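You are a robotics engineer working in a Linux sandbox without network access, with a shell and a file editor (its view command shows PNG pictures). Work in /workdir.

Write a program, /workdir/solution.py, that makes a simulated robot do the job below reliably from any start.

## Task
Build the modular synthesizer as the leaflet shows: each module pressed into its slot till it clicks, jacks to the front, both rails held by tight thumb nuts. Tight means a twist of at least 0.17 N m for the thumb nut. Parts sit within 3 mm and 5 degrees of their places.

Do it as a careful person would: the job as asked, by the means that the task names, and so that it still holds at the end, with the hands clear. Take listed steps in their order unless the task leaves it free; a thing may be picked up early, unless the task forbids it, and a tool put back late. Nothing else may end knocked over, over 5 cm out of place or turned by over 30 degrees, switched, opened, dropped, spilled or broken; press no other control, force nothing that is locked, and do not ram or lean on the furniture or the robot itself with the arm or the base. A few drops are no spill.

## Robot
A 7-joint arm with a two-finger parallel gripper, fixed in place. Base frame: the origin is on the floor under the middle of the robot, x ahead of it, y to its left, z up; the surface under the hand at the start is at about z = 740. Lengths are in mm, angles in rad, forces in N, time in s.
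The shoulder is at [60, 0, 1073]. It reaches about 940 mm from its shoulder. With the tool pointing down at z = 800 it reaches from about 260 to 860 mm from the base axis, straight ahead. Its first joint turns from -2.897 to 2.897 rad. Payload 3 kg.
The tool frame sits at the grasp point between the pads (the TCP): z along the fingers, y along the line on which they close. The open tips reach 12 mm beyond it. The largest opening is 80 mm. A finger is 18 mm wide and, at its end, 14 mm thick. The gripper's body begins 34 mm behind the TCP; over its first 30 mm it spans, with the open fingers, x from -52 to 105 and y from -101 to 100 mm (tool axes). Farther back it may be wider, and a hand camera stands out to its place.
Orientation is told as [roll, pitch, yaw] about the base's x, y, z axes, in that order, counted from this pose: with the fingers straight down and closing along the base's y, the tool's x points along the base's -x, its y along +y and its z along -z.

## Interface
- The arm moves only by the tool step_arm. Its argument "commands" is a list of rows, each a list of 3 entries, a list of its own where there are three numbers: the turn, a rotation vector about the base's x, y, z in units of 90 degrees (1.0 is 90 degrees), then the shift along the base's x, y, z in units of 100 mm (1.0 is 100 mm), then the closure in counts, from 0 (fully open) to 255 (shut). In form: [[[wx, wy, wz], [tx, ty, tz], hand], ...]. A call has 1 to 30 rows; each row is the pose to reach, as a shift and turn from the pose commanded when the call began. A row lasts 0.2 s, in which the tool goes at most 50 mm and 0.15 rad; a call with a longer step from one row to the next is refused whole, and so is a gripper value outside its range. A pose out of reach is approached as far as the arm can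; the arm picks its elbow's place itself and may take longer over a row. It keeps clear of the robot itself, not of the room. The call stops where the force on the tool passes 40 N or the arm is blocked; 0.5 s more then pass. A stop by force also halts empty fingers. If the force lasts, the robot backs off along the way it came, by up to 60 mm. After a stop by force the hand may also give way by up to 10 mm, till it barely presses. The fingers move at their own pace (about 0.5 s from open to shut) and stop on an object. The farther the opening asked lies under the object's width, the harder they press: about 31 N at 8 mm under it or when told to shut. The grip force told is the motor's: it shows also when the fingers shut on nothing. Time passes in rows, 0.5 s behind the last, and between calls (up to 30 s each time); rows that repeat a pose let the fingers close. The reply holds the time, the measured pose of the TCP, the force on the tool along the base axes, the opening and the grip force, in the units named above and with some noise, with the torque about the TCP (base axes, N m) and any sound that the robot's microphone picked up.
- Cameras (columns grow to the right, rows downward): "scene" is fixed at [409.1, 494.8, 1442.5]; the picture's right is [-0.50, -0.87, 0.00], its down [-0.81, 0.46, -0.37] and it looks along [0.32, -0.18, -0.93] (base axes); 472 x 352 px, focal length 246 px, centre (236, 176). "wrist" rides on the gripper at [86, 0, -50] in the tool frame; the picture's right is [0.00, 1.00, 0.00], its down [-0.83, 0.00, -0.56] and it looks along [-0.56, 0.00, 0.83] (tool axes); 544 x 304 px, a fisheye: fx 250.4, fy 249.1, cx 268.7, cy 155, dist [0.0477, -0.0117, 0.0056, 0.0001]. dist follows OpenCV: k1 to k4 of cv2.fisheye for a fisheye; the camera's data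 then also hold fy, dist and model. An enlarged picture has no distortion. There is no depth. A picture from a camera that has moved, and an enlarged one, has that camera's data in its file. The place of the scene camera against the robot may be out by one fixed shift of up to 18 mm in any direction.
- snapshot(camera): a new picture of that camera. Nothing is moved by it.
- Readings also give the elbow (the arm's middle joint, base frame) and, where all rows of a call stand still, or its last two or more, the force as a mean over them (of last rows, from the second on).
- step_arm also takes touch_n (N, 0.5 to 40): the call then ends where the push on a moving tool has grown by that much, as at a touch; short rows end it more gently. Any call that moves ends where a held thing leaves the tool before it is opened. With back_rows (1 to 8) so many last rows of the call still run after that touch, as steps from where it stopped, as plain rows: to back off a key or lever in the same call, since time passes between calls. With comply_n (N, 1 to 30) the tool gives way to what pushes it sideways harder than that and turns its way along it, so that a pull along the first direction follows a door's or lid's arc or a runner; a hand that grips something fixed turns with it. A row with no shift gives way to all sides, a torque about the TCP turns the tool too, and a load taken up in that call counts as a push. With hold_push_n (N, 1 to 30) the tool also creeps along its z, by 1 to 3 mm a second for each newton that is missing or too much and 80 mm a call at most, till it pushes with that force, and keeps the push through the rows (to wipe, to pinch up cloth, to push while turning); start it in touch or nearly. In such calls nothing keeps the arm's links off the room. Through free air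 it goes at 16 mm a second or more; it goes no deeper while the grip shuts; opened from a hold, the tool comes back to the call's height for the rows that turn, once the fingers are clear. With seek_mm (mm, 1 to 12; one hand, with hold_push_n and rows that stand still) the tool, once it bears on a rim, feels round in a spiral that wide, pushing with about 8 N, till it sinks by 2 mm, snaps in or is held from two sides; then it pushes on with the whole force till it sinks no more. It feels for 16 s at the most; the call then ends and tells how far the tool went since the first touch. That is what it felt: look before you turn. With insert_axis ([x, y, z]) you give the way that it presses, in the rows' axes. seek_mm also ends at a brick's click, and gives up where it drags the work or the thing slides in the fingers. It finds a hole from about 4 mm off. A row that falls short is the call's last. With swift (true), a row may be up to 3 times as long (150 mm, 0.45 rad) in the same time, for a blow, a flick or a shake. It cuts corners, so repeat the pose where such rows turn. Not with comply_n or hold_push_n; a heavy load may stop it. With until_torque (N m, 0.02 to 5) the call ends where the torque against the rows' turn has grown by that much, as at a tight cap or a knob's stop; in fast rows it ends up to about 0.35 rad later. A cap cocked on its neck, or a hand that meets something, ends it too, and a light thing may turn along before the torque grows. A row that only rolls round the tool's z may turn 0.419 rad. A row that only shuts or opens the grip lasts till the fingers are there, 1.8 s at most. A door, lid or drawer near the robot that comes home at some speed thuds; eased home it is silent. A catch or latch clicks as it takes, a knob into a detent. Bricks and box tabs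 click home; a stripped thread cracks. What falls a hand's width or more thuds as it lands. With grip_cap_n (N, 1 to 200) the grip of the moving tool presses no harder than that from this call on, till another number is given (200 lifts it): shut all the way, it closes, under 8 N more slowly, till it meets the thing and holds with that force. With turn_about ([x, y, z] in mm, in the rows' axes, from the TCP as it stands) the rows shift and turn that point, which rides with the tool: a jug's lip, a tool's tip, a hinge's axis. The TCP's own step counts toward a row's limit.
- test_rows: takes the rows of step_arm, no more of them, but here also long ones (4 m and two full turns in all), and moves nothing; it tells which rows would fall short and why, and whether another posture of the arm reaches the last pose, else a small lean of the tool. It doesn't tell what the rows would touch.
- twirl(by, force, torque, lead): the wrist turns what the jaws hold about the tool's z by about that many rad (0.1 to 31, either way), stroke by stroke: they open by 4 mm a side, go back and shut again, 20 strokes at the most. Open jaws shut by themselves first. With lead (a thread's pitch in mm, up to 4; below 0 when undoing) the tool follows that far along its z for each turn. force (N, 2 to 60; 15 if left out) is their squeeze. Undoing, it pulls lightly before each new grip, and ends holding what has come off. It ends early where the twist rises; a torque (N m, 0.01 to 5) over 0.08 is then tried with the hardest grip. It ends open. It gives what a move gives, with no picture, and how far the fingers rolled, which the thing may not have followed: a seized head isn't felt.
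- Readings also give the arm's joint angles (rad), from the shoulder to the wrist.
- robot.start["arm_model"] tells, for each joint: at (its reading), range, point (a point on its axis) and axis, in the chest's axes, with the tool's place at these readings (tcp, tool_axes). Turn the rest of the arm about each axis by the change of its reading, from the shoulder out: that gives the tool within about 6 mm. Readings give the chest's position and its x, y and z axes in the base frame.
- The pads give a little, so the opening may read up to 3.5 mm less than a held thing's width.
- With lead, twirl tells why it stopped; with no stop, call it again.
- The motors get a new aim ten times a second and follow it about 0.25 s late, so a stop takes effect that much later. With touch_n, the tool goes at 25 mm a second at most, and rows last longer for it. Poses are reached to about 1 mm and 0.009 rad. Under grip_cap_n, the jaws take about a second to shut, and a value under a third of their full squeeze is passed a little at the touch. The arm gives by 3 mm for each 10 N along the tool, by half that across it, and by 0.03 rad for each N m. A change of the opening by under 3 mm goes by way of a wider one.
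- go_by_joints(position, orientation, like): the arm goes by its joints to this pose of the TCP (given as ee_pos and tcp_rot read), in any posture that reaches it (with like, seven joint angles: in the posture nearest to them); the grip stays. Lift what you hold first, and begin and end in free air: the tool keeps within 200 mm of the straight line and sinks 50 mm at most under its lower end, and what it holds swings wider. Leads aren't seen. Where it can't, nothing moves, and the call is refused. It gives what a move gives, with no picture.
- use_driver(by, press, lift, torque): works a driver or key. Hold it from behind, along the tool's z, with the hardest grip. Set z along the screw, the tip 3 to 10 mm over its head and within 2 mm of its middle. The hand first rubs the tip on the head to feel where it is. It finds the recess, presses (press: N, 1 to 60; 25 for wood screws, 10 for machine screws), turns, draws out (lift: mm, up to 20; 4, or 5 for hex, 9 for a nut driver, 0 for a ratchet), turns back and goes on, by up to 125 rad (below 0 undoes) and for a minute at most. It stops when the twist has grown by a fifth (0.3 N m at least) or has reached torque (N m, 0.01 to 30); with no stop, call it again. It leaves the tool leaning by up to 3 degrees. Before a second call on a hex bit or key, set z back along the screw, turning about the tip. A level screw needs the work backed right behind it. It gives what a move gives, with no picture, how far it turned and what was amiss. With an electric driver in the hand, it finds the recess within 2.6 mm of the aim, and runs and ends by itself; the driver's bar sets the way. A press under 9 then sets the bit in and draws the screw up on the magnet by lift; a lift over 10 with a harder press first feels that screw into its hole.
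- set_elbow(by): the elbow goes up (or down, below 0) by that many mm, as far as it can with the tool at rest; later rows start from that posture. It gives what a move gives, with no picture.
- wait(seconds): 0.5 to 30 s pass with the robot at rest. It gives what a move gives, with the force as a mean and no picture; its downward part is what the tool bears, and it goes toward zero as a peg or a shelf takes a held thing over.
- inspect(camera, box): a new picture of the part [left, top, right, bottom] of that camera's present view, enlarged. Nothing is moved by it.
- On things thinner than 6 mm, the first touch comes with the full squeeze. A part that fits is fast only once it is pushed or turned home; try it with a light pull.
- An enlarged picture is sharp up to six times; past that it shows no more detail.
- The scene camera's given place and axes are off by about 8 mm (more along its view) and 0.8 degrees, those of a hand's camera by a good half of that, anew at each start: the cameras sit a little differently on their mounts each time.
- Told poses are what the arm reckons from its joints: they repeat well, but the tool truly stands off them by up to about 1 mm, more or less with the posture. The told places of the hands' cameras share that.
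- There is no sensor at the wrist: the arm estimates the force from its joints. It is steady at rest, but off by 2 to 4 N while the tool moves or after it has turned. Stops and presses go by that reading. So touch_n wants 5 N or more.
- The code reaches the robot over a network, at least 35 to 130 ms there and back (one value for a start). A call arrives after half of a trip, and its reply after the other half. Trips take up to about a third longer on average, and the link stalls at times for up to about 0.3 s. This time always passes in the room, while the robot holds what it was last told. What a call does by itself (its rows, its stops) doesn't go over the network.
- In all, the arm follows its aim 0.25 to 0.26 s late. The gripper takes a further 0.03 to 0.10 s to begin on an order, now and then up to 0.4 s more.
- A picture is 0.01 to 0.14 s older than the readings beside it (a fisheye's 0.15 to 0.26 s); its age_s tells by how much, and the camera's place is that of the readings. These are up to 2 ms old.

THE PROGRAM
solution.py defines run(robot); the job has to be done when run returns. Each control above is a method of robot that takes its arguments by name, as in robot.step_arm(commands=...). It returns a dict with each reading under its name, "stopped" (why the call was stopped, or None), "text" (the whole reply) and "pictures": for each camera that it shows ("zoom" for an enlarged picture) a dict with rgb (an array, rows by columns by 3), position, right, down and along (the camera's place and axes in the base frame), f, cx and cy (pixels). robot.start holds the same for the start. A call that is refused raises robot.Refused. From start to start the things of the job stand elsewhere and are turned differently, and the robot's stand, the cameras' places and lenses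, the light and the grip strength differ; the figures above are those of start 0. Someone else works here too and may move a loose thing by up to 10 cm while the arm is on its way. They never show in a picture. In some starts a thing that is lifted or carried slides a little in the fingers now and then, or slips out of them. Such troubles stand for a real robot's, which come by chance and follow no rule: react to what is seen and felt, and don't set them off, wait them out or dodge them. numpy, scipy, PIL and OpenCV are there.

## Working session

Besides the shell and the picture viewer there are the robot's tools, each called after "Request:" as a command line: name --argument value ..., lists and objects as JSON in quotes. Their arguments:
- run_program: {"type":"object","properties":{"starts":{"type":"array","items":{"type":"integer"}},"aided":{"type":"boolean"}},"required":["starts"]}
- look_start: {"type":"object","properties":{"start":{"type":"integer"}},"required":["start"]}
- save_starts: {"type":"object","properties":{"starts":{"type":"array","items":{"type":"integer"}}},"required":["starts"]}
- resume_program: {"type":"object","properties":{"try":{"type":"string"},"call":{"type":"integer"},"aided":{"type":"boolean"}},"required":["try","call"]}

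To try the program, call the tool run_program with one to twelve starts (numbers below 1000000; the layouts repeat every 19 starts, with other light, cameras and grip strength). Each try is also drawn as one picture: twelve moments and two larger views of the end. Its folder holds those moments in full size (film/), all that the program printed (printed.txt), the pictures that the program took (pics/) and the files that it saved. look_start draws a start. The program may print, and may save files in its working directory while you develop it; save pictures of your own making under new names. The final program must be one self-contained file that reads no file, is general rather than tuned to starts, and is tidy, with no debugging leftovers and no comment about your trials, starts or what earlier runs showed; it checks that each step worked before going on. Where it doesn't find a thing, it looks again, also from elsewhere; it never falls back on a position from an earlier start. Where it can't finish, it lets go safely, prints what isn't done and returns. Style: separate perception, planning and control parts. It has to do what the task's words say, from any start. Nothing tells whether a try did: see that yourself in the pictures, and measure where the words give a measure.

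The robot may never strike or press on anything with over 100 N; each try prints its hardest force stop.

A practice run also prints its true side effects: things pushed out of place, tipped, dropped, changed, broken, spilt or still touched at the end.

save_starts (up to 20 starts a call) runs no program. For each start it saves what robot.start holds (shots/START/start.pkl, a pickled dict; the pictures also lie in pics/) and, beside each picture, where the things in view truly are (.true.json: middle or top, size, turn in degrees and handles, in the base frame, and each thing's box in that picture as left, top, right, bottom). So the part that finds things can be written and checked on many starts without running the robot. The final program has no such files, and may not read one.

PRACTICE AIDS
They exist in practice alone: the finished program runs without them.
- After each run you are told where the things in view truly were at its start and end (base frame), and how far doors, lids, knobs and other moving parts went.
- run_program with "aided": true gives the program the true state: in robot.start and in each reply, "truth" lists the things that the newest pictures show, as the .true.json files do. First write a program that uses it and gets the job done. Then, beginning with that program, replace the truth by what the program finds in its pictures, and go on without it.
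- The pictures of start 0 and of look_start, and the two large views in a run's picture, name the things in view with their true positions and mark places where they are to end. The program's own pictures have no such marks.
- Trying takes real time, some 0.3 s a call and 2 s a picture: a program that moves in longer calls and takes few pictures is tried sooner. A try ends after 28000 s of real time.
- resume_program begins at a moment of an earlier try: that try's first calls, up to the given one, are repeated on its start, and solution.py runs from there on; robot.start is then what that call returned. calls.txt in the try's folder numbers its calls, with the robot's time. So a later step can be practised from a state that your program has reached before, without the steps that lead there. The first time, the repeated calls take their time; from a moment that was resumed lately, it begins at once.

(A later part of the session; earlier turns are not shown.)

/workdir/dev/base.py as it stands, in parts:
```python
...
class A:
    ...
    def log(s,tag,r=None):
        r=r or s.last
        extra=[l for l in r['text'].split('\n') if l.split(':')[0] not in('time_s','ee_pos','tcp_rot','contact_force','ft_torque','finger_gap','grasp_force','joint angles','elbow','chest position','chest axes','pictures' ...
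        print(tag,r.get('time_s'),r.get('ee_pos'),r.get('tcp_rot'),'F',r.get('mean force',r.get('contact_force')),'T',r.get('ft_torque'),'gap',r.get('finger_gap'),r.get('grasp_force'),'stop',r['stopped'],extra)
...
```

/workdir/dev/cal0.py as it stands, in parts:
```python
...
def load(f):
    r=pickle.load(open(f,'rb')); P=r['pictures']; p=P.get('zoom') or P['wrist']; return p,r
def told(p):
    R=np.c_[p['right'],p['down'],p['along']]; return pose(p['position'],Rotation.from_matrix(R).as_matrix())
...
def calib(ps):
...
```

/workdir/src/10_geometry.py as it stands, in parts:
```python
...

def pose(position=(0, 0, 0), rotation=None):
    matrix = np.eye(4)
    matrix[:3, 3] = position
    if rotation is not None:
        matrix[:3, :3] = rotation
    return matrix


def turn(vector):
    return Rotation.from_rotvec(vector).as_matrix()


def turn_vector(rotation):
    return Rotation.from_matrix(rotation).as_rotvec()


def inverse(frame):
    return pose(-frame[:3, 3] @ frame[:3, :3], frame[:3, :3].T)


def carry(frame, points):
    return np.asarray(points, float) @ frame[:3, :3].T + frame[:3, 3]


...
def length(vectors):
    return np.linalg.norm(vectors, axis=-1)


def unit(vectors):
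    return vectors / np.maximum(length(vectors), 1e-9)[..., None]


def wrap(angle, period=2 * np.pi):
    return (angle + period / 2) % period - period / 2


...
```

View /tmp/a.png

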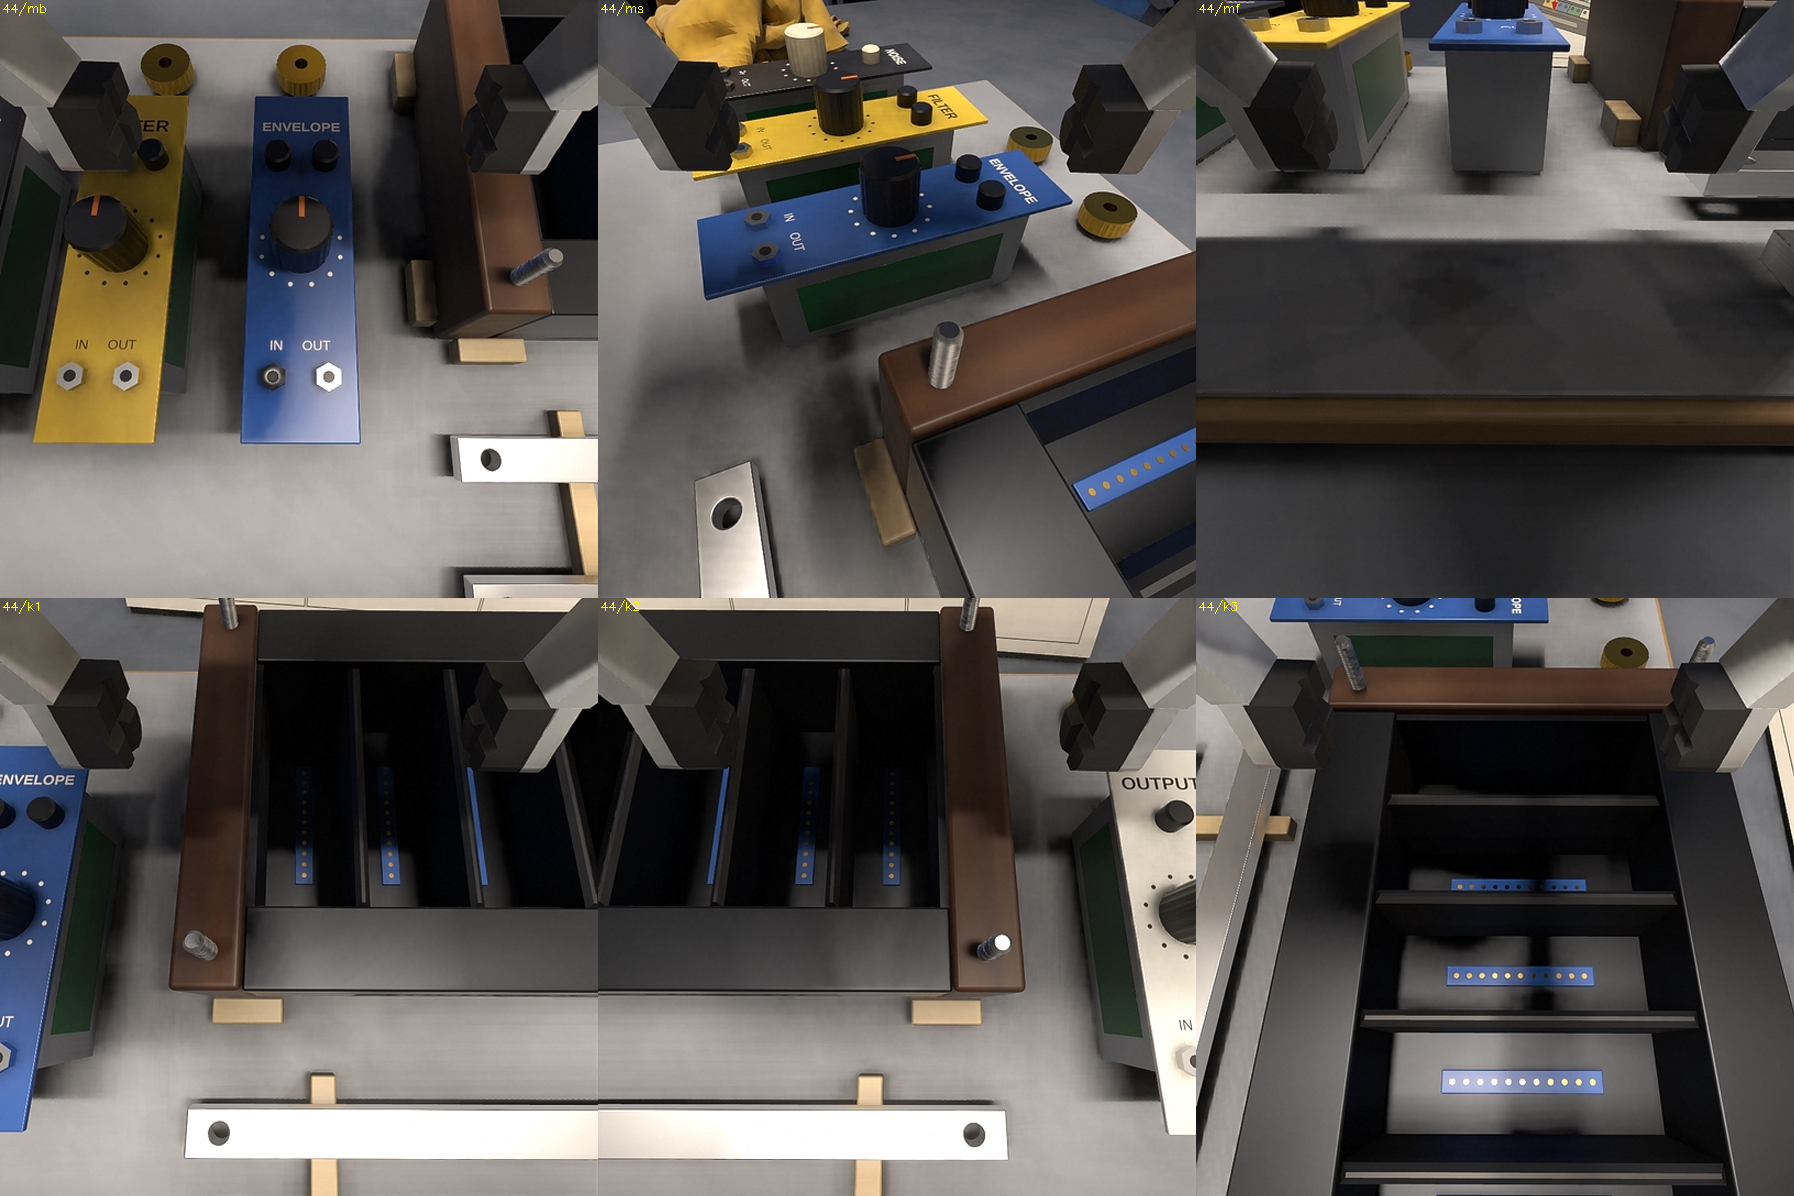

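```bash
cd /workdir; cat >> src/10_geometry.py <<'E'

class Solids:
    """Boxes and upright cylinders in one frame, each as (low corner, high corner, is round)."""

    def __init__(self, pieces):
        low, high, is_round = (np.array(column) for column in zip(*pieces))
        self.centre, self.half, self.round = (low + high) / 2, abs(high - low) / 2, is_round
        self.low, self.high = (self.centre - self.half).min(0), (self.centre + self.half).max(0)

    def distance(self, points):
        """Signed distance from each point to the nearest piece."""
        offset = abs(points[:, None] - self.centre)
        excess = offset - self.half
        excess[:, self.round, 0] = length(offset[:, self.round, :2]) - self.half[self.round, 0]
        excess[:, self.round, 1] = -1e3
        return (length(np.maximum(excess, 0)) + np.minimum(excess.max(2), 0)).min(1)

    def hide(self, points, eye, grow=0.0):
        """Whether a piece lies between each point and the eye."""
        half = np.maximum(self.half + grow, 0.01)
        start = points[:, None] - self.centre
        way = (eye - points)[:, None] + 1e-9
        first, second = (-half - start) / way, (half - start) / way
        enter, leave = np.minimum(first, second).max(2), np.maximum(first, second).min(2)
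        span = (way[..., :2] ** 2).sum(2)
        middle = -(start[..., :2] * way[..., :2]).sum(2) / span
        chord = np.sqrt(np.maximum(middle ** 2 + (half[:, 0] ** 2 - (start[..., :2] ** 2).sum(2)) / span, 0))
        enter = np.where(self.round, np.maximum(enter, middle - chord), enter)
        leave = np.where(self.round, np.minimum(leave, middle + chord), leave)
        return (np.minimum(leave, 1) > np.maximum(enter, 0)).any(1)

    def skin(self, spacing):
        """Points spread over the pieces' surfaces."""
        clouds = []
        for centre, half, is_round in zip(self.centre, self.half, self.round):
            cube = grid(*(np.linspace(-1, 1, int(np.ceil(2 * h / spacing)) + 1) for h in half))
            cube = cube[abs(cube).max(1) == 1]
            if is_round:
                cube[:, :2] = unit(cube[:, :2]) * abs(cube[:, :2]).max(1, keepdims=True)
            clouds.append(centre + cube * half)
        return np.vstack(clouds)


def grid(*axes):
    return np.stack(np.meshgrid(*axes, indexing="ij"), -1).reshape(-1, len(axes)).astype(float)


def box(xs, ys, zs):
    """A box from ranges; a single number stands for plus and minus that."""
    ranges = [(-r, r) if np.isscalar(r) else r for r in (xs, ys, zs)]
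    return [r[0] for r in ranges], [r[1] for r in ranges], False


def post(x, y, radius, zs):
    return [x - radius, y - radius, zs[0]], [x + radius, y + radius, zs[1]], True


def line(start, end, spacing=4.0):
    """Samples of a straight edge, each a point followed by its tangent."""
    start, way = np.array(start, float), np.subtract(end, start).astype(float)
    count = max(2, round(length(way) / spacing))
    points = start + way * ((np.arange(count) + 0.5) / count)[:, None]
    return np.c_[points, np.tile(unit(way), (count, 1))]


def loop(corners, spacing=4.0):
    return np.vstack([line(a, b, spacing) for a, b in zip(corners, corners[1:] + corners[:1])])


def rectangle(xs, ys, z, spacing=4.0):
    (x0, y0, _), (x1, y1, _), _ = box(xs, ys, z)
    return loop([(x0, y0, z), (x1, y0, z), (x1, y1, z), (x0, y1, z)], spacing)


def ring(x, y, radius, z, count):
    angle = (np.arange(count) + 0.5) * 2 * np.pi / count
    cos, sin, zero = np.cos(angle), np.sin(angle), np.zeros(count)
    return np.c_[x + radius * cos, y + radius * sin, zero + z, -sin, cos, zero]

E
cat > src/20_shape.py <<'E'

# ======================================================================== the kit

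@dataclass
class Shape:
    """A rigid thing: its bulk, the edges that show on it and its long edges along x."""
    solids: Solids
    edges: np.ndarray
    posts: list = field(default_factory=list)
    sketch: np.ndarray = None
    long_edges: list = field(default_factory=list)

    def outline(self, eye):
        """The edge samples that can be seen from the eye, flanks of cylinders included."""
        samples = [self.edges]
        for low, high, _ in self.posts:
            axis = np.add(low, high) * [0.5, 0.5, 0]
            radius, toward = (high[0] - low[0]) / 2, (eye - axis) * [1, 1, 0]
            if length(toward) > 2 * radius:
                for side in SIDES:
                    flank = axis + turn(Z * side * np.arccos(radius / length(toward))) @ unit(toward) * radius
                    samples.append(line(flank + Z * low[2], flank + Z * high[2], 2.5))
        samples = np.vstack(samples)
        return samples[~self.solids.hide(samples[:, :3], eye, -0.3)]


SIDES = (1, -1)
E
cat > src/30_vision.py <<'E'

# ======================================================================== perception

def sample(image, pixels):
    """The image's values at sub-pixel places."""
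    flat = pixels.reshape(-1, 2).astype(np.float32)
    padded = np.resize(flat, (len(flat) // 1024 + 1, 1024, 2))
    values = cv2.remap(image, padded, None, cv2.INTER_LINEAR, borderMode=cv2.BORDER_REPLICATE)
    return values.reshape(-1, image.shape[2])[:len(flat)].reshape(*pixels.shape[:-1], image.shape[2])


class View:
    """A picture of the wrist camera, with the pose and opening of the hand that took it."""

    DIRECTIONS = 12

    def __init__(self, picture, tool, gap, mount):
        self.rgb = np.ascontiguousarray(picture["rgb"], np.uint8)
        self.size = np.array(self.rgb.shape[1::-1])
        self.focal = np.array([picture["f"], picture.get("fy", picture["f"])], float)
        self.centre = np.array([picture["cx"], picture["cy"]]) - 0.5
        self.fisheye = picture.get("dist")
        axes = np.c_[picture["right"], picture["down"], picture["along"]]
        self.told = pose(picture["position"], turn(turn_vector(axes)))
        self.tool, self.gap = tool, gap
        self.set_mount(mount)
        shade = np.log(cv2.GaussianBlur(self.rgb.astype(np.float32), (0, 0), 0.7) + 20)
        self.slopes = [cv2.Scharr(shade, -1, *order) / 32 for order in ((1, 0), (0, 1))]
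        self._nearness = None

    def set_mount(self, mount):
        self.frame = self.told @ mount
        self.eye = self.frame[:3, 3]

    def project(self, points):
        local = (points - self.eye) @ self.frame[:3, :3]
        flat = local[..., :2] / np.maximum(local[..., 2:], 1.0)
        if self.fisheye is not None:
            radius = np.maximum(length(flat), 1e-9)
            angle = np.arctan(radius)
            flat = flat * (angle * np.polyval([*self.fisheye[::-1], 1], angle ** 2) / radius)[..., None]
        return flat * self.focal + self.centre

    def local_rays(self, pixels):
        flat = (np.reshape(pixels, (-1, 2)) - self.centre) / self.focal
        if self.fisheye is not None and len(flat):
            flat = cv2.fisheye.undistortPoints(flat[None], np.eye(3), np.array(self.fisheye, float))[0]
        return unit(np.c_[flat, np.ones(len(flat))]).reshape(*np.shape(pixels)[:-1], 3)

    def at_height(self, pixels, z):
        """Where the pixels' rays meet the level z."""
        rays = self.local_rays(pixels) @ self.frame[:3, :3].T
        return self.eye + rays * ((z - self.eye[2]) / np.minimum(rays[..., 2], -0.02))[..., None]

    def contains(self, pixels, border=3):
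        return ((pixels > border) & (pixels < self.size - 1 - border)).all(-1)

    def sees(self, points, others=()):
        """Whether the points are in the picture, with no finger or other thing before them."""
        seen = self.contains(self.project(points))
        screens = [(finger_solids(self.gap), self.tool, 0.7)] + [(o.shape.solids, o.frame, -0.7) for o in others]
        for solids, frame, grow in screens:
            back = inverse(frame)
            seen[seen] = ~solids.hide(carry(back, points[seen]), carry(back, self.eye), grow)
        return seen

    def edges_across(self, pixels, normals, reach):
        """Offsets and qualities of the picture's edges along each normal."""
        steps = np.arange(-reach - 1, reach + 2.0)
        places = pixels[:, None] + steps[:, None] * normals[:, None]
        slope_x, slope_y = (sample(slope, places) for slope in self.slopes)
        nx, ny = normals[:, :1, None], normals[:, 1:, None]
        across, along = length(slope_x * nx + slope_y * ny), length(slope_y * nx - slope_x * ny)
        before, middle, after = across[:, :-2], across[:, 1:-1], across[:, 2:]
        peak = (middle > before) & (middle >= after)
        offsets = steps[1:-1] + peak * 0.5 * (after - before) / np.maximum(2 * middle - before - after, 1e-6)
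        contrast = np.maximum(middle - 1.5 * along[:, 1:-1] - 0.008, 0)
        return offsets, peak * contrast / (contrast + 0.04)

    def nearness(self):
        """For each edge direction, a half-size map of how near such an edge is."""
        if self._nearness is None:
            slope_x, slope_y = self.slopes
            thin = cv2.Canny(*((slope * 2000).astype(np.int16) for slope in self.slopes), 25, 60, L2gradient=True) > 0
            angle = 0.5 * np.arctan2(2 * (slope_x * slope_y).sum(2), (slope_x ** 2 - slope_y ** 2).sum(2))
            layers = []
            for index in range(self.DIRECTIONS):
                alike = thin & (abs(wrap(angle + np.pi / 2 - index * np.pi / self.DIRECTIONS, np.pi)) < 0.27)
                far = cv2.distanceTransform((~alike).astype(np.uint8), cv2.DIST_L2, 3)[::2, ::2]
                near = np.exp(-0.5 * (np.minimum(far, 50) / (self.focal[0] / 110)) ** 2).astype(np.float32)
                layers.append(near - 0.7 * cv2.GaussianBlur(near, (0, 0), 10))
            self._nearness = np.array(layers)
        return self._nearness

    def edge_support(self, points, tangents):
        """How well picture edges back each edge sample; 0 outside the picture."""
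        pixels = self.project(points)
        way = self.project(points + tangents) - pixels
        layer = np.rint(np.arctan2(way[..., 1], way[..., 0]) * self.DIRECTIONS / np.pi).astype(int) % self.DIRECTIONS
        cell = np.rint(np.clip(pixels, 0, self.size - 2) / 2).astype(int)
        inside = self.contains(pixels)
        return self.nearness()[layer, cell[..., 1], cell[..., 0]] * inside, inside

    def segments(self, shortest):
        """Straight edges of the picture, as pairs of pixels."""
        shade = np.log(self.rgb + np.float32(20)) * 97 - 290
        found = [np.zeros((0, 2, 2))]
        for channel in (0, 2):
            lines = cv2.createLineSegmentDetector().detect(shade[..., channel].clip(0, 255).astype(np.uint8))[0]
            if lines is not None:
                found.append(lines.reshape(-1, 2, 2))
        found = np.vstack(found)
        return found[length(found[:, 1] - found[:, 0]) > shortest * self.focal[0]]


ANY_WAY = (20, 20, 20, 0.3, 0.3, 0.3)
LEVEL = (20, 20, 1.0, 1e-4, 1e-4, 0.3)


def edge_evidence(shape, frame, view, others, reach):
    """For each visible edge sample: its pixel shift per change of pose, and the picture edges near it."""
    samples = shape.outline(carry(inverse(frame), view.eye))
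    points, tangents = carry(frame, samples[:, :3]), samples[:, 3:] @ frame[:3, :3].T
    seen = view.contains(view.project(points)) if others is None else view.sees(points, others)
    seen &= length(np.cross(unit(points - view.eye), tangents)) > 0.25
    points, pixels = points[seen], view.project(points[seen])
    normals = unit(view.project(points + 0.1 * tangents[seen]) - pixels)[:, ::-1] * [1, -1]
    gain = np.stack([((view.project(points + 0.1 * axis) - pixels) * normals).sum(1) * 10 for axis in (X, Y, Z)], 1)
    return (np.c_[gain, np.cross(points - frame[:3, 3], gain)], *view.edges_across(pixels, normals, reach))


def fit(shape, frame, views, others=(), freedom=ANY_WAY, spreads=(4, 2, 1)):
    """Pulls a pose onto the pictures' edges; gives it with the share of its outline that is matched.

    freedom tells how far the pose may plausibly move along and about the base axes."""
    start, stiffness, matched = frame, np.diag(1 / np.square(freedom)), 0.0
    for spread in spreads:
        evidence = [edge_evidence(shape, frame, view, others, round(2.5 * spread + 1)) for view in views]
        gain, offsets, quality = (np.vstack(column) for column in zip(*evidence))
        if len(gain) < 12:
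            return frame, 0.0
        drift = np.r_[frame[:3, 3] - start[:3, 3], turn_vector(frame[:3, :3] @ start[:3, :3].T)]
        change = np.zeros(6)
        for width in spread * np.geomspace(1, 0.55, 8):
            weight = quality ** 2 * np.exp(-0.5 * ((offsets - (gain @ change)[:, None]) / width) ** 2)
            weight /= (weight.sum(1, keepdims=True) + 0.15) * (4 + width ** 2)
            change = np.linalg.solve(gain.T * weight.sum(1) @ gain + stiffness,
                                     gain.T @ (weight * offsets).sum(1) - stiffness @ drift)
        frame = pose(frame[:3, 3] + change[:3], turn(change[3:]) @ frame[:3, :3])
        slack = 0.8 + 0.2 * length(gain[:, :3])[:, None]
        matched = (quality * np.exp(-0.5 * ((offsets - (gain @ change)[:, None]) / slack) ** 2)).max(1).mean()
    return frame, matched
E
cat > dev/dims.py <<'E'
# parametric models for offline refinement
D0=dict(mL=66.5,mW=19,mT=44.4,mB=42,bL=49.5,bW=16.5,kR=10,kT=64,sX=36,sY=9,sR=4.5,sT=50.5,jX=-46,jY=9,jR=4.4,jT=47.4,jH=2,pL=40,p0=7,p1=33,oW=1.1,o0=1.5,o1=9.5,dR=15.5,
 cL=78,cW=140,cI=118,cT=52.5,lT=49.7,lL=78,oL=50.5,dW=2,dT=47,dT2=49,dW2=.8,fT=8,fL=30,fW=4,tX=66,tY=128.5,tR=3,tT=73,eW=75,e0=16,e1=34,
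 rL=140,rW=8,rH=4,rX=128.5,rR=3.7,nR=12.3,nT=13,nB=3,nH=3.2,gX=9,g0=-9,g1=12,gY=9.5,gY2=14.5,gI=0)
from types import SimpleNamespace as NS
def m_module(D,small):
    d=NS(**D); ys=(0,) if small==1 else (d.sY,-d.sY)
    posts=[post(0,0,d.kR,(d.mT,d.kT))]+[post(d.sX,y,d.sR,(d.mT,d.sT)) for y in ys]
    E=[rectangle(d.mL,d.mW,d.mT,2.5),rectangle(d.mL,d.mW,d.mB),rectangle(d.bL,d.bW,0,6),ring(0,0,d.kR,d.kT,24),ring(0,0,d.kR,d.mT,24),rectangle((d.o0,d.o1),d.oW,d.kT,2)]
    for y in ys: E+=[ring(d.sX,y,d.sR,z,10) for z in (d.mT,d.sT)]
    for s in SIDES:
        E+=[ring(d.jX,s*d.jY,d.jH,d.jT,8),ring(d.jX,s*d.jY,d.jR,d.jT,6),loop([(x,s*d.bW,z) for x,z in ((-d.pL,d.p0),(d.pL,d.p0),(d.pL,d.p1),(-d.pL,d.p1))],6)]
        E+=[line((e*d.bL,s*d.bW,0),(e*d.bL,s*d.bW,d.mB),6) for e in SIDES]
    return Shape(Solids([box(d.bL,d.bW,(0,d.mB+1)),box(d.mL,d.mW,(d.mB,d.mT))]+posts),np.vstack(E),posts)
def m_case(D):
    d=NS(**D); posts=[post(a*d.tX,b*d.tY,d.tR,(d.cT,d.tT)) for a in SIDES for b in SIDES]
    S=[box(d.lL,d.cI+1,(0,d.fT))]+posts; E=[loop([(-d.lL,y,z) for y,z in ((-d.eW,d.e0),(d.eW,d.e0),(d.eW,d.e1),(-d.eW,d.e1))])]
    for s in SIDES:
        S+=[box(d.cL,(s*d.cI,s*d.cW),(0,d.cT)),box((s*d.oL,s*d.lL),d.cI+1,(0,d.lT))]
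        E+=[rectangle(d.cL,(s*d.cI,s*d.cW),d.cT),line((-d.cL,s*d.cI,d.lT),(d.cL,s*d.cI,d.lT))]+[line((s*x,-d.cI,d.lT),(s*x,d.cI,d.lT)) for x in (d.oL,d.lL)]
        E+=[ring(a*d.tX,s*d.tY,d.tR-.5,d.tT,8) for a in SIDES]
    for k in range(5):
        y=78-39*k; S.append(box(d.oL+1,(y-d.dW,y+d.dW),(0,d.dT))); E+=[line((-d.oL,y+s*w,z),(d.oL,y+s*w,z),8) for s in SIDES for w,z in ((d.dW,d.dT),(d.dW2,d.dT2))]
    for k in range(6):
        y=97.5-39*k; E.append(rectangle(d.fL,(y-d.fW,y+d.fW),d.fT))
    return Shape(Solids(S),np.vstack(E),posts)
def m_rail(D):
    d=NS(**D)
    return Shape(Solids([box(d.rL,d.rW,d.rH)]),np.vstack([rectangle(d.rL,d.rW,s*d.rH) for s in SIDES]+[ring(s*d.rX,0,d.rR,t*d.rH,14) for s in SIDES for t in SIDES]))
def m_nut(D):
    d=NS(**D); p=post(0,0,d.nR,(d.nB,d.nT))
    return Shape(Solids([p]),np.vstack([ring(0,0,d.nR,d.nT,36),ring(0,0,d.nR,d.nB,36),ring(0,0,d.nH,d.nT,14)]),[p])
def m_pads(D,gap):
    d=NS(**D); S=[];E=[]
    for s in SIDES:
        i,m,o=(s*(gap/2+w) for w in (d.gI,d.gY,d.gY2))
        S.append(box(d.gX,(i,o),(d.g0,d.g1)))
        E+=[line(a,b,1.) for a,b in (((-d.gX,i,d.g0),(-d.gX,m,d.g0)),((d.gX,i,d.g0),(d.gX,m,d.g0)),((d.gX,i,d.g1),(d.gX,m,d.g1)),((d.gX,m,d.g0),(d.gX,m,d.g1)),((d.gX,o,d.g0+2),(d.gX,o,d.g1-2)))]
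    return Shape(Solids(S),np.vstack(E))
def finger_solids(gap):
    pieces=[]
    for s in SIDES:
        pieces.append(box(9,(s*gap/2,s*(gap/2+14.5)),(-9,12)))
        for z0,z1,a,b in ((-9,-16,8,19),(-16,-23,10,24),(-23,-38,12,27)): pieces.append(box(10,(s*(gap/2+a),s*(gap/2+b)),(z0,z1)))
    return Solids(pieces)
E
cat > dev/common.py <<'E'
import pickle,glob,sys,time,os
np.set_printoptions(suppress=True,precision=2,linewidth=170)
def toolof(r): return pose(r['ee_pos'],Rotation.from_euler('xyz',r['tcp_rot']).as_matrix()@np.diag([-1.,1,-1]))
def loadview(f,mount=np.eye(4)):
    r=pickle.load(open(f,'rb')); P=r['pictures']; p=P.get('zoom') or P['wrist']; q=r.get('pose',r)
    v=View(p,toolof(q),min(q['finger_gap'],80),mount); v.truth=r.get('truth',[]); v.name=f.split('start')[-1][:-4]; v.pic=p; return v
def draw(view,items,sc=2,others=()):
    im=cv2.resize((255*(view.rgb[...,::-1]/255.)**.7).astype(np.uint8),None,fx=sc,fy=sc,interpolation=cv2.INTER_CUBIC)
    for it in items:
        shape,frame=it[:2]
        P=carry(frame,shape.outline(carry(inverse(frame),view.eye))[:,:3])
        if len(it)<3: P=P[view.sees(P,others)]
        for u in (view.project(P)+.5)*sc-.5:
            if abs(u).max()<5000: cv2.circle(im,tuple(np.rint(u*8).astype(int)),6,(0,255,0),-1,cv2.LINE_8,3)
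    im=im[::-1,::-1].copy(); cv2.putText(im,getattr(view,'name',''),(2,12),0,.45,(0,255,255)); return im
def montage(ims,cols,out='/tmp/a.png'):
    H=max(i.shape[0] for i in ims);W=max(i.shape[1] for i in ims)
    M=np.zeros(((len(ims)+cols-1)//cols*H,cols*W,3),np.uint8)
    for k,i in enumerate(ims): M[k//cols*H:k//cols*H+i.shape[0],k%cols*W:k%cols*W+i.shape[1]]=i
    cv2.imwrite(out,M)
def trueframe(t):
    c=np.array(t['centre'],float); n=t['name']
    if 'rail' in n: return pose(c,turn(Z*np.radians(t['yaw'])))
    return pose([c[0],c[1],t['foot_top_z'][0]],turn(Z*np.radians(t['yaw']+90)))
def diff(a,b): return np.r_[a[:3,3]-b[:3,3],np.degrees(turn_vector(a[:3,:3]@b[:3,:3].T))]
E
cat > dev/t1.py <<'E'
for f in ('src/10_geometry.py','src/20_shape.py','src/30_vision.py','dev/dims.py','dev/common.py'): exec(open(f).read())
import cal0
ims=[]
for s in (40,44,50,56):
    names=['c%d'%i for i in range(8)]+'f80 r mb ms mf k1 k2 k3'.split()
    v,_=cal0.calib([cal0.load(f'runs/015_start{s}/{n}.pkl')[0] for n in names]); M=pose(v[:3],turn(v[3:]))
    for n in ('c3','f40','f10z'):
        V=loadview(f'runs/015_start{s}/{n}.pkl',M); sh=m_pads(D0,V.gap)
        F,q=fit(sh,V.tool,[V],None,(5,5,5,1e-4,1e-4,1e-4),(8,4,2,1)); print(s,n,(inverse(V.tool)@F)[:3,3],q)
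        if s==44 and n!='f40': ims.append(draw(V,[(sh,F,0)],1.2))
    if s==44:
      for n in ('ms','k1','mb','c3'):
        V=loadview(f'runs/015_start{s}/{n}.pkl',M); it=[]
        for t in V.truth:
            sh={'mod':m_case(D0),'env':m_module(D0,2),'fil':m_module(D0,2),'cla':m_rail(D0),'thu':m_nut(D0)}.get(t['name'][:3])
            if sh is None: continue
            t0=time.time(); F,q=fit(sh,trueframe(t),[V],(),LEVEL); it.append((sh,F))
            if q: print(n,t['name'],diff(F,trueframe(t)),round(q,2),round(time.time()-t0,3))
        ims.append(draw(V,it,1.2))
montage(ims,3)
E
python3 dev/t1.py
```

```text
1886 1356 0.46 [ 6.71  1.32 -4.47] [-0.25 -0.13 -0.08] sd [0.16 0.17 0.16] [0.02 0.02 0.02]
40 c3 [ 0.42  3.17 -2.16] 0.525242989966636
40 f40 [ 0.16  3.06 -2.22] 0.48567762571239304
40 f10z [ 0.3  -2.01 -2.23] 0.3016267372731294
1274 978 0.38 [0.97 4.41 2.19] [ 0.63 -0.28 -0.4 ] sd [0.13 0.17 0.11] [0.02 0.02 0.02]
44 c3 [0.54 1.1  3.58] 0.6254796567595354
44 f40 [-0.09  0.3  -1.04] 0.4705499392937593
44 f10z [-0.26  0.3  -0.9 ] 0.49588723878732294
ms clamp rail [-1.5  -0.77 -0.07 -0.   -0.   -0.12] 0.79 0.006
ms filter module [-1.79 -1.15 -0.77  0.    0.    0.29] 0.52 0.013
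ms envelope module [-1.1   0.63 -1.47 -0.   -0.   -0.32] 0.63 0.015
ms thumb nut [-2.27 -1.11 -0.04 -0.    0.    0.01] 0.72 0.006
ms thumb nut [-1.73 -0.29 -0.19 -0.    0.    0.02] 0.81 0.006
ms module case [-0.87 -0.06 -1.63  0.   -0.    0.13] 0.74 0.021
k1 clamp rail [-0.77 -0.15 -1.15 -0.   -0.    0.02] 0.77 0.007
k1 envelope module [-0.85  0.36 -1.16  0.    0.   -0.27] 0.61 0.012
k1 module case [-0.57  0.17 -1.52  0.   -0.    0.  ] 0.68 0.029
mb clamp rail [-2.26  0.37 -0.07 -0.    0.   -0.72] 0.72 0.009
mb clamp rail [-0.    0.48  0.03  0.   -0.    0.23] 0.89 0.007
mb filter module [-0.77  0.38 -1.1   0.    0.   -0.04] 0.64 0.017
mb envelope module [-0.92  0.49 -1.01  0.    0.    0.09] 0.73 0.017
mb thumb nut [-1.34  0.34  0.05  0.   -0.   -0.01] 0.77 0.01
mb thumb nut [-1.09  0.51 -0.09 -0.   -0.   -0.  ] 0.74 0.007
mb module case [-1.34  0.75 -0.29 -0.   -0.   -0.16] 0.67 0.023
c3 thumb nut [-1.47  0.78 -0.05  0.    0.   -0.  ] 0.81 0.006
c3 thumb nut [-0.89  0.84 -0.05 -0.    0.    0.  ] 0.76 0.006
c3 module case [-1.06  0.95 -1.3  -0.   -0.    0.04] 0.69 0.045
1370 1051 0.33 [1.79 0.6  3.2 ] [-0.07 -0.19  0.25] sd [0.1  0.13 0.09] [0.02 0.02 0.01]
50 c3 [ 0.31  0.4  -0.61] 0.5040878642751242
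50 f40 [-0.42  0.19 -0.43] 0.4962728951911965
50 f10z [-0.44  0.22 -0.37] 0.5152068432997505
2809 2431 0.27 [-0.35  1.2   0.8 ] [0.54 0.03 0.35] sd [0.06 0.09 0.05] [0.01 0.01 0.01]
56 c3 [-0.19  1.57 -0.36] 0.47554460159650136
56 f40 [-1.33  1.15 -0.07] 0.44067250670498676
56 f10z [-1.28  1.12  0.02] 0.5059704941232013
```

View /tmp/a.png

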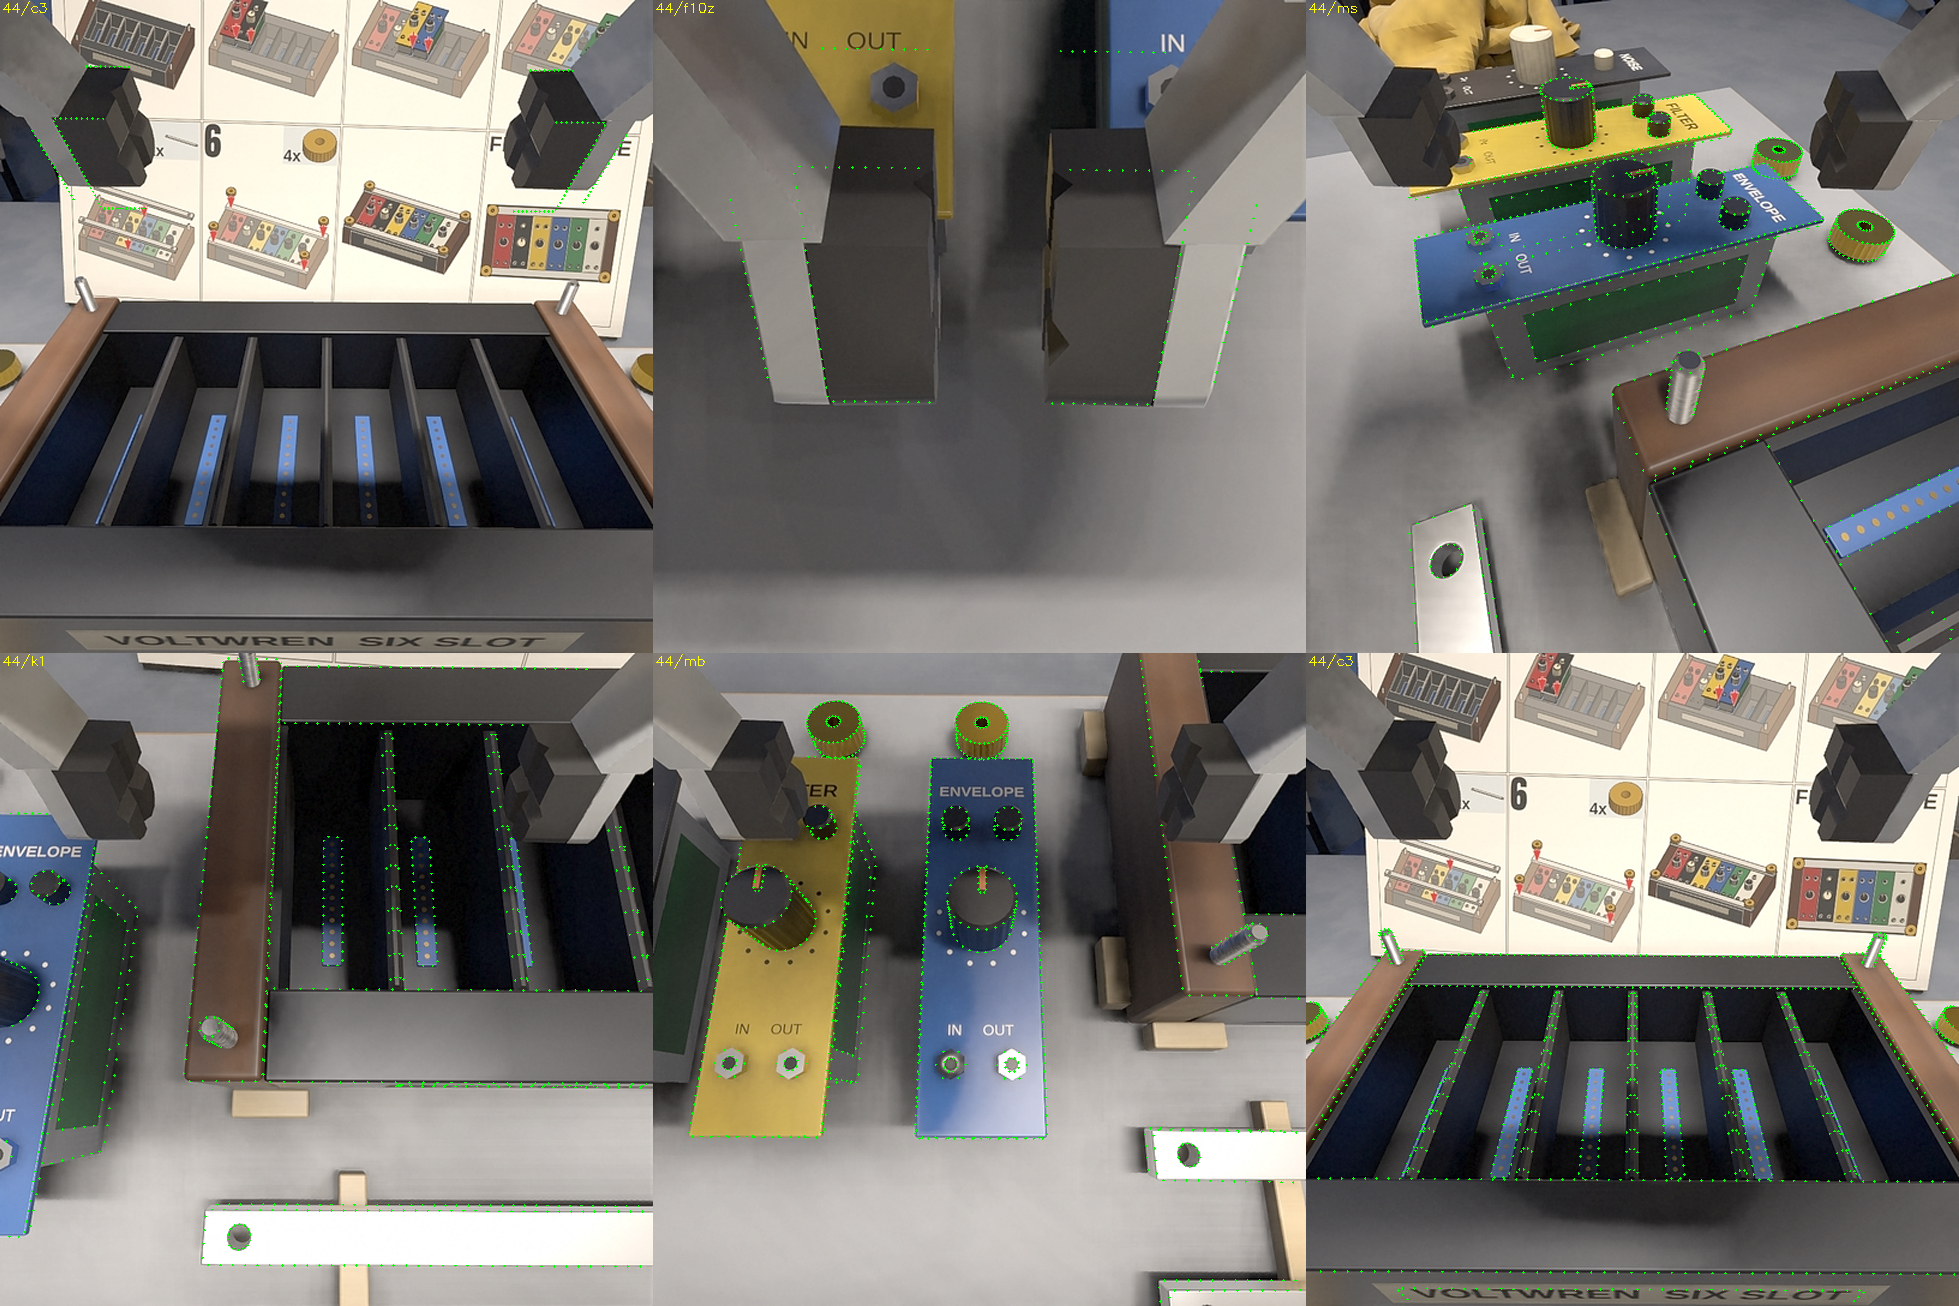

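```bash
cd /workdir; cat > dev/refine.py <<'E'
for f in ('src/10_geometry.py','src/20_shape.py','src/30_vision.py','dev/dims.py','dev/common.py'): exec(open(f).read())
import cal0
D=dict(D0,g0=-4,gY=9,gY2=14.3,eW=80,e0=16,e1=36,gI=0.5)
FIX={'dR','gI','gX','rL','rH'}
keys=[k for k in D if k not in FIX]
def maker(name):
    if 'case' in name: return m_case
    if 'module' in name: k=1 if name[:3] in('noi','del','out') else 2; return lambda D:m_module(D,k)
    if 'rail' in name: return m_rail
    if 'nut' in name: return m_nut
starts={}
for s in (40,44,50,56):
    names=['c%d'%i for i in range(8)]+'f80 r mb ms mf k1 k2 k3'.split()
    v,_=cal0.calib([cal0.load(f'runs/015_start{s}/{n}.pkl')[0] for n in names]); starts[s]=(v,[f'runs/015_start{s}/{n}.pkl' for n in names+['f40','f10z','ra','rb']])
for s in (24,34,37,31):
    fs=sorted(glob.glob(f'runs/014_start{s}/[vmsrn][0-9]*.pkl'))
    v,_=cal0.calib([cal0.load(f)[0] for f in fs]); starts[s]=(v,[f for f in fs if '/s' not in f and '/r0' not in f and '/r1' not in f and '/n' not in f])
views=[];N=len(keys);mounts={}
for s,(v,fs) in starts.items():
    mounts[s]=[pose(v[:3],turn(v[3:])),N]; N+=6
    for f in fs:
        V=loadview(f,mounts[s][0]); V.s=s; V.i=N; N+=6; V.told0=V.told.copy(); V.tool0=V.tool.copy(); V.d=np.zeros(6)
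        V.objs=[NS(key=t['name'],mk=maker(t['name']),frame=trueframe(t)) for t in V.truth if maker(t['name']) and t['foot_top_z'][0]<770]
        for o,t in zip(V.objs,[t for t in V.truth if maker(t['name']) and t['foot_top_z'][0]<770]): o.use=t['yaw']==-90 and t['centre'][:2]!=[565,318] and t['foot_top_z'][0] in(754,762) and not('module' in t['name'] and t['foot_top_z'][0]>755) and not ('case' in t['name'] and '014' in f and '/v' not in f)
        views.append(V)
for it,sp in enumerate((6,4,3,3,2,2,1.5,1.2,1,.8,.8,.7,.7,.7)):
    H=np.zeros((N,N));g=np.zeros(N);cache={};tot=[]
    def shapes(key,mk):
        if key not in cache:
            sh=mk(D); per=[]
            for j,k in enumerate(keys):
                s2=mk(dict(D,**{k:D[k]+1e-4}))
                if s2.edges.shape==sh.edges.shape and (abs(s2.edges-sh.edges).max()>0 or s2.posts!=sh.posts): per.append((j,s2))
            cache[key]=sh,per
        return cache[key]
    none=Solids([box((1e4,1e4+1),1,1)])
    for V in views:
        for o in V.objs: o.shape=shapes(o.key,o.mk)[0]
        for o in [o for o in V.objs if o.use]+[NS(key='p%d'%round(V.gap),mk=lambda D:m_pads(D,round(V.gap)),frame=V.tool)]:
            pad=o.key[0]=='p'; sh,per=shapes(o.key,o.mk); eye=carry(inverse(o.frame),V.eye)
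            allo=lambda s:Shape(none,s.edges,s.posts).outline(eye)
            A=allo(sh); P=carry(o.frame,A[:,:3]); T=A[:,3:]@o.frame[:3,:3].T
            ok=~sh.solids.hide(A[:,:3],eye,-.3)&(V.contains(V.project(P)) if pad else V.sees(P,[x for x in V.objs if x is not o]))&(length(np.cross(unit(P-V.eye),T))>.25)
            if ok.sum()<5: continue
            P,T=P[ok],T[ok]; px=V.project(P); n=unit(V.project(P+.1*T)-px)[:,::-1]*[1,-1]
            G=np.stack([((V.project(P+.1*a)-px)*n).sum(1)*10 for a in (X,Y,Z)],1)
            w_=sp*(1.5 if pad else 1)*V.focal[0]/400
            off,q=V.edges_across(px,n,round(2.5*w_+1)); w=q**2*np.exp(-.5*(off/w_)**2); w/=(w.sum(1,keepdims=True)+.15)*4
            cols=[];J=[]
            for j,s2 in per:
                B=allo(s2)
                if B.shape==A.shape: cols.append(j); J.append((((B-A)[ok,:3]*1e4)@o.frame[:3,:3].T*G).sum(1))
            R=V.frame[:3,:3]; J+=list((-np.c_[G@R,np.cross(P-V.eye,G)@R]).T); cols+=list(mounts[V.s][1]+np.arange(6))
            if not pad: J+=list((-np.c_[G,np.cross(P-V.tool[:3,3],G)]).T); cols+=list(V.i+np.arange(6))
            J=np.array(J); H[np.ix_(cols,cols)]+=J*w.sum(1)@J.T; g[cols]+=J@(w*off).sum(1); tot.append(((w*off**2).sum(),w.sum(),len(w)))
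        pr=1/np.array([.5,.5,.5,.0012,.0012,.0012])**2; ix=V.i+np.arange(6); H[ix,ix]+=pr; g[ix]-=pr*V.d
    H[np.arange(len(keys)),np.arange(len(keys))]+=1 if it>1 else 1e7; H+=1e-6*np.eye(N)
    x=np.linalg.solve(H,g)*1.3
    for j,k in enumerate(keys): D[k]+=x[j]
    for m in mounts.values(): d=x[m[1]:m[1]+6]; m[0]=m[0]@pose(d[:3],turn(d[3:]))
    for V in views:
        V.d+=x[V.i:V.i+6]; V.tool=pose(V.tool0[:3,3]+V.d[:3],turn(V.d[3:])@V.tool0[:3,:3]); V.told=V.tool@inverse(V.tool0)@V.told0; V.set_mount(mounts[V.s][0])
    t=np.sum(tot,0); print(it,np.sqrt(t[0]/t[1]).round(2),(4*t[1]/t[2]).round(3),end='; ')
print({k:round(float(v),2) for k,v in D.items()})
for s,m in mounts.items():
    d=np.array([V.d for V in views if V.s==s]); d[:,3:]*=57.3
    print(s,diff(m[0],np.eye(4)),'view mean',d.mean(0),'sd',d.std(0))
pickle.dump((D,{s:m[0] for s,m in mounts.items()}),open('dev/refined.pkl','wb'))
ims=[]
for V in views:
    if V.name in('44/c3','44/ms','44/k3','56/mf','24/m1_0','44/k2'):
        ims.append(draw(V,[(o.mk(D),o.frame) for o in V.objs]+[(m_pads(D,V.gap),V.tool,0)],1.2,V.objs))
montage(ims,3)
E
time python3 dev/refine.py
```

```text
1886 1356 0.46 [ 6.71  1.32 -4.47] [-0.25 -0.13 -0.08] sd [0.16 0.17 0.16] [0.02 0.02 0.02]
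1274 978 0.38 [0.97 4.41 2.19] [ 0.63 -0.28 -0.4 ] sd [0.13 0.17 0.11] [0.02 0.02 0.02]
1370 1051 0.33 [1.79 0.6  3.2 ] [-0.07 -0.19  0.25] sd [0.1  0.13 0.09] [0.02 0.02 0.01]
2809 2431 0.27 [-0.35  1.2   0.8 ] [0.54 0.03 0.35] sd [0.06 0.09 0.05] [0.01 0.01 0.01]
5206 4319 0.4 [ 3.43  0.68 -1.39] [ 0.33  0.57 -0.19] sd [0.06 0.1  0.13] [0.01 0.01 0.01]
3242 2782 0.36 [ 1.06  4.21 -1.62] [ 0.13  0.04 -0.01] sd [0.05 0.1  0.14] [0.01 0.01 0.01]
5096 4311 0.35 [-1.22 -0.72 13.23] [ 0.43  0.39 -0.4 ] sd [0.04 0.08 0.11] [0.01 0.01 0.01]
3951 3112 0.47 [1.47 0.05 3.22] [ 0.46 -0.23  0.04] sd [0.09 0.14 0.2 ] [0.02 0.01 0.01]
0 3.72 0.803; 1 2.15 0.8; 2 1.6 0.786; 3 1.47 0.791; 4 1.07 0.765; 5 1.02 0.766; 6 0.83 0.742; 7 0.72 0.717; 8 0.63 0.694; 9 0.55 0.658; 10 0.54 0.659; 11 0.5 0.635; 12 0.49 0.635; 13 0.49 0.635; {'mL': 66.46, 'mW': 19.05, 'mT': 43.82, 'mB': 43.82, 'bL': 49.5, 'bW': 16.32, 'kR': 9.96, 'kT': 63.18, 'sX': 36.0, 'sY': 8.98, 'sR': 4.75, 'sT': 50.19, 'jX': -45.92, 'jY': 9.0, 'jR': 4.09, 'jT': 47.3, 'jH': 1.69, 'pL': 39.91, 'p0': 7.76, 'p1': 33.9, 'oW': 1.01, 'o0': 2.56, 'o1': 10.11, 'dR': 15.5, 'cL': 77.01, 'cW': 139.34, 'cI': 117.27, 'cT': 52.36, 'lT': 49.31, 'lL': 78.02, 'oL': 50.72, 'dW': 2.53, 'dT': 46.4, 'dT2': 50.08, 'dW2': 0.16, 'fT': 8.32, 'fL': 29.94, 'fW': 4.02, 'tX': 65.85, 'tY': 127.92, 'tR': 2.71, 'tT': 72.75, 'eW': 80.66, 'e0': 18.71, 'e1': 39.66, 'rL': 140.0, 'rW': 7.8, 'rH': 4.0, 'rX': 128.01, 'rR': 3.57, 'nR': 12.21, 'nT': 12.99, 'nB': 4.02, 'nH': 2.82, 'gX': 9.0, 'g0': -5.4, 'g1': 9.32, 'gY': 9.0, 'gY2': 14.06, 'gI': 0.5}
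40 [ 3.8   1.98 -3.67 -0.34 -0.18 -0.04] view mean [-0.17 -0.65 -0.09 -0.05  0.    0.  ] sd [0.4  0.59 0.38 0.05 0.05 0.06]
44 [ 0.55  5.44  2.02  0.57 -0.25 -0.28] view mean [ 0.   -0.04  0.11  0.    0.    0.  ] sd [0.34 0.35 0.36 0.03 0.03 0.03]
50 [ 1.4   2.09  2.07  0.01 -0.18  0.21] view mean [-0.14 -0.22  0.21 -0.   -0.    0.01] sd [0.27 0.38 0.24 0.03 0.02 0.04]
56 [-1.62  1.71 -1.37  0.38  0.07  0.38] view mean [-0.09 -0.53 -0.01 -0.01 -0.    0.01] sd [0.31 0.29 0.18 0.03 0.02 0.03]
24 [ 2.95  0.01 -2.46  0.22  0.56 -0.16] view mean [-0.21  0.21 -0.23 -0.    0.01  0.  ] sd [0.29 0.27 0.3  0.03 0.03 0.04]
34 [ 1.33  3.88 -1.63  0.05  0.08 -0.09] view mean [-0.36  0.45  0.47  0.01  0.    0.  ] sd [0.2  0.23 0.13 0.03 0.02 0.03]
37 [-0.17 -0.96 11.46  0.37  0.3  -0.38] view mean [-0.36  0.2   0.13  0.02  0.02  0.  ] sd [0.28 0.31 0.27 0.03 0.03 0.03]
31 [ 0.99  1.3   2.86  0.5  -0.15 -0.04] view mean [-0.39  0.38 -0.23  0.    0.    0.  ] sd [0.44 0.42 0.39 0.04 0.02 0.03]
real	3m53.732s
user	4m34.798s
sys	0m3.282s
```

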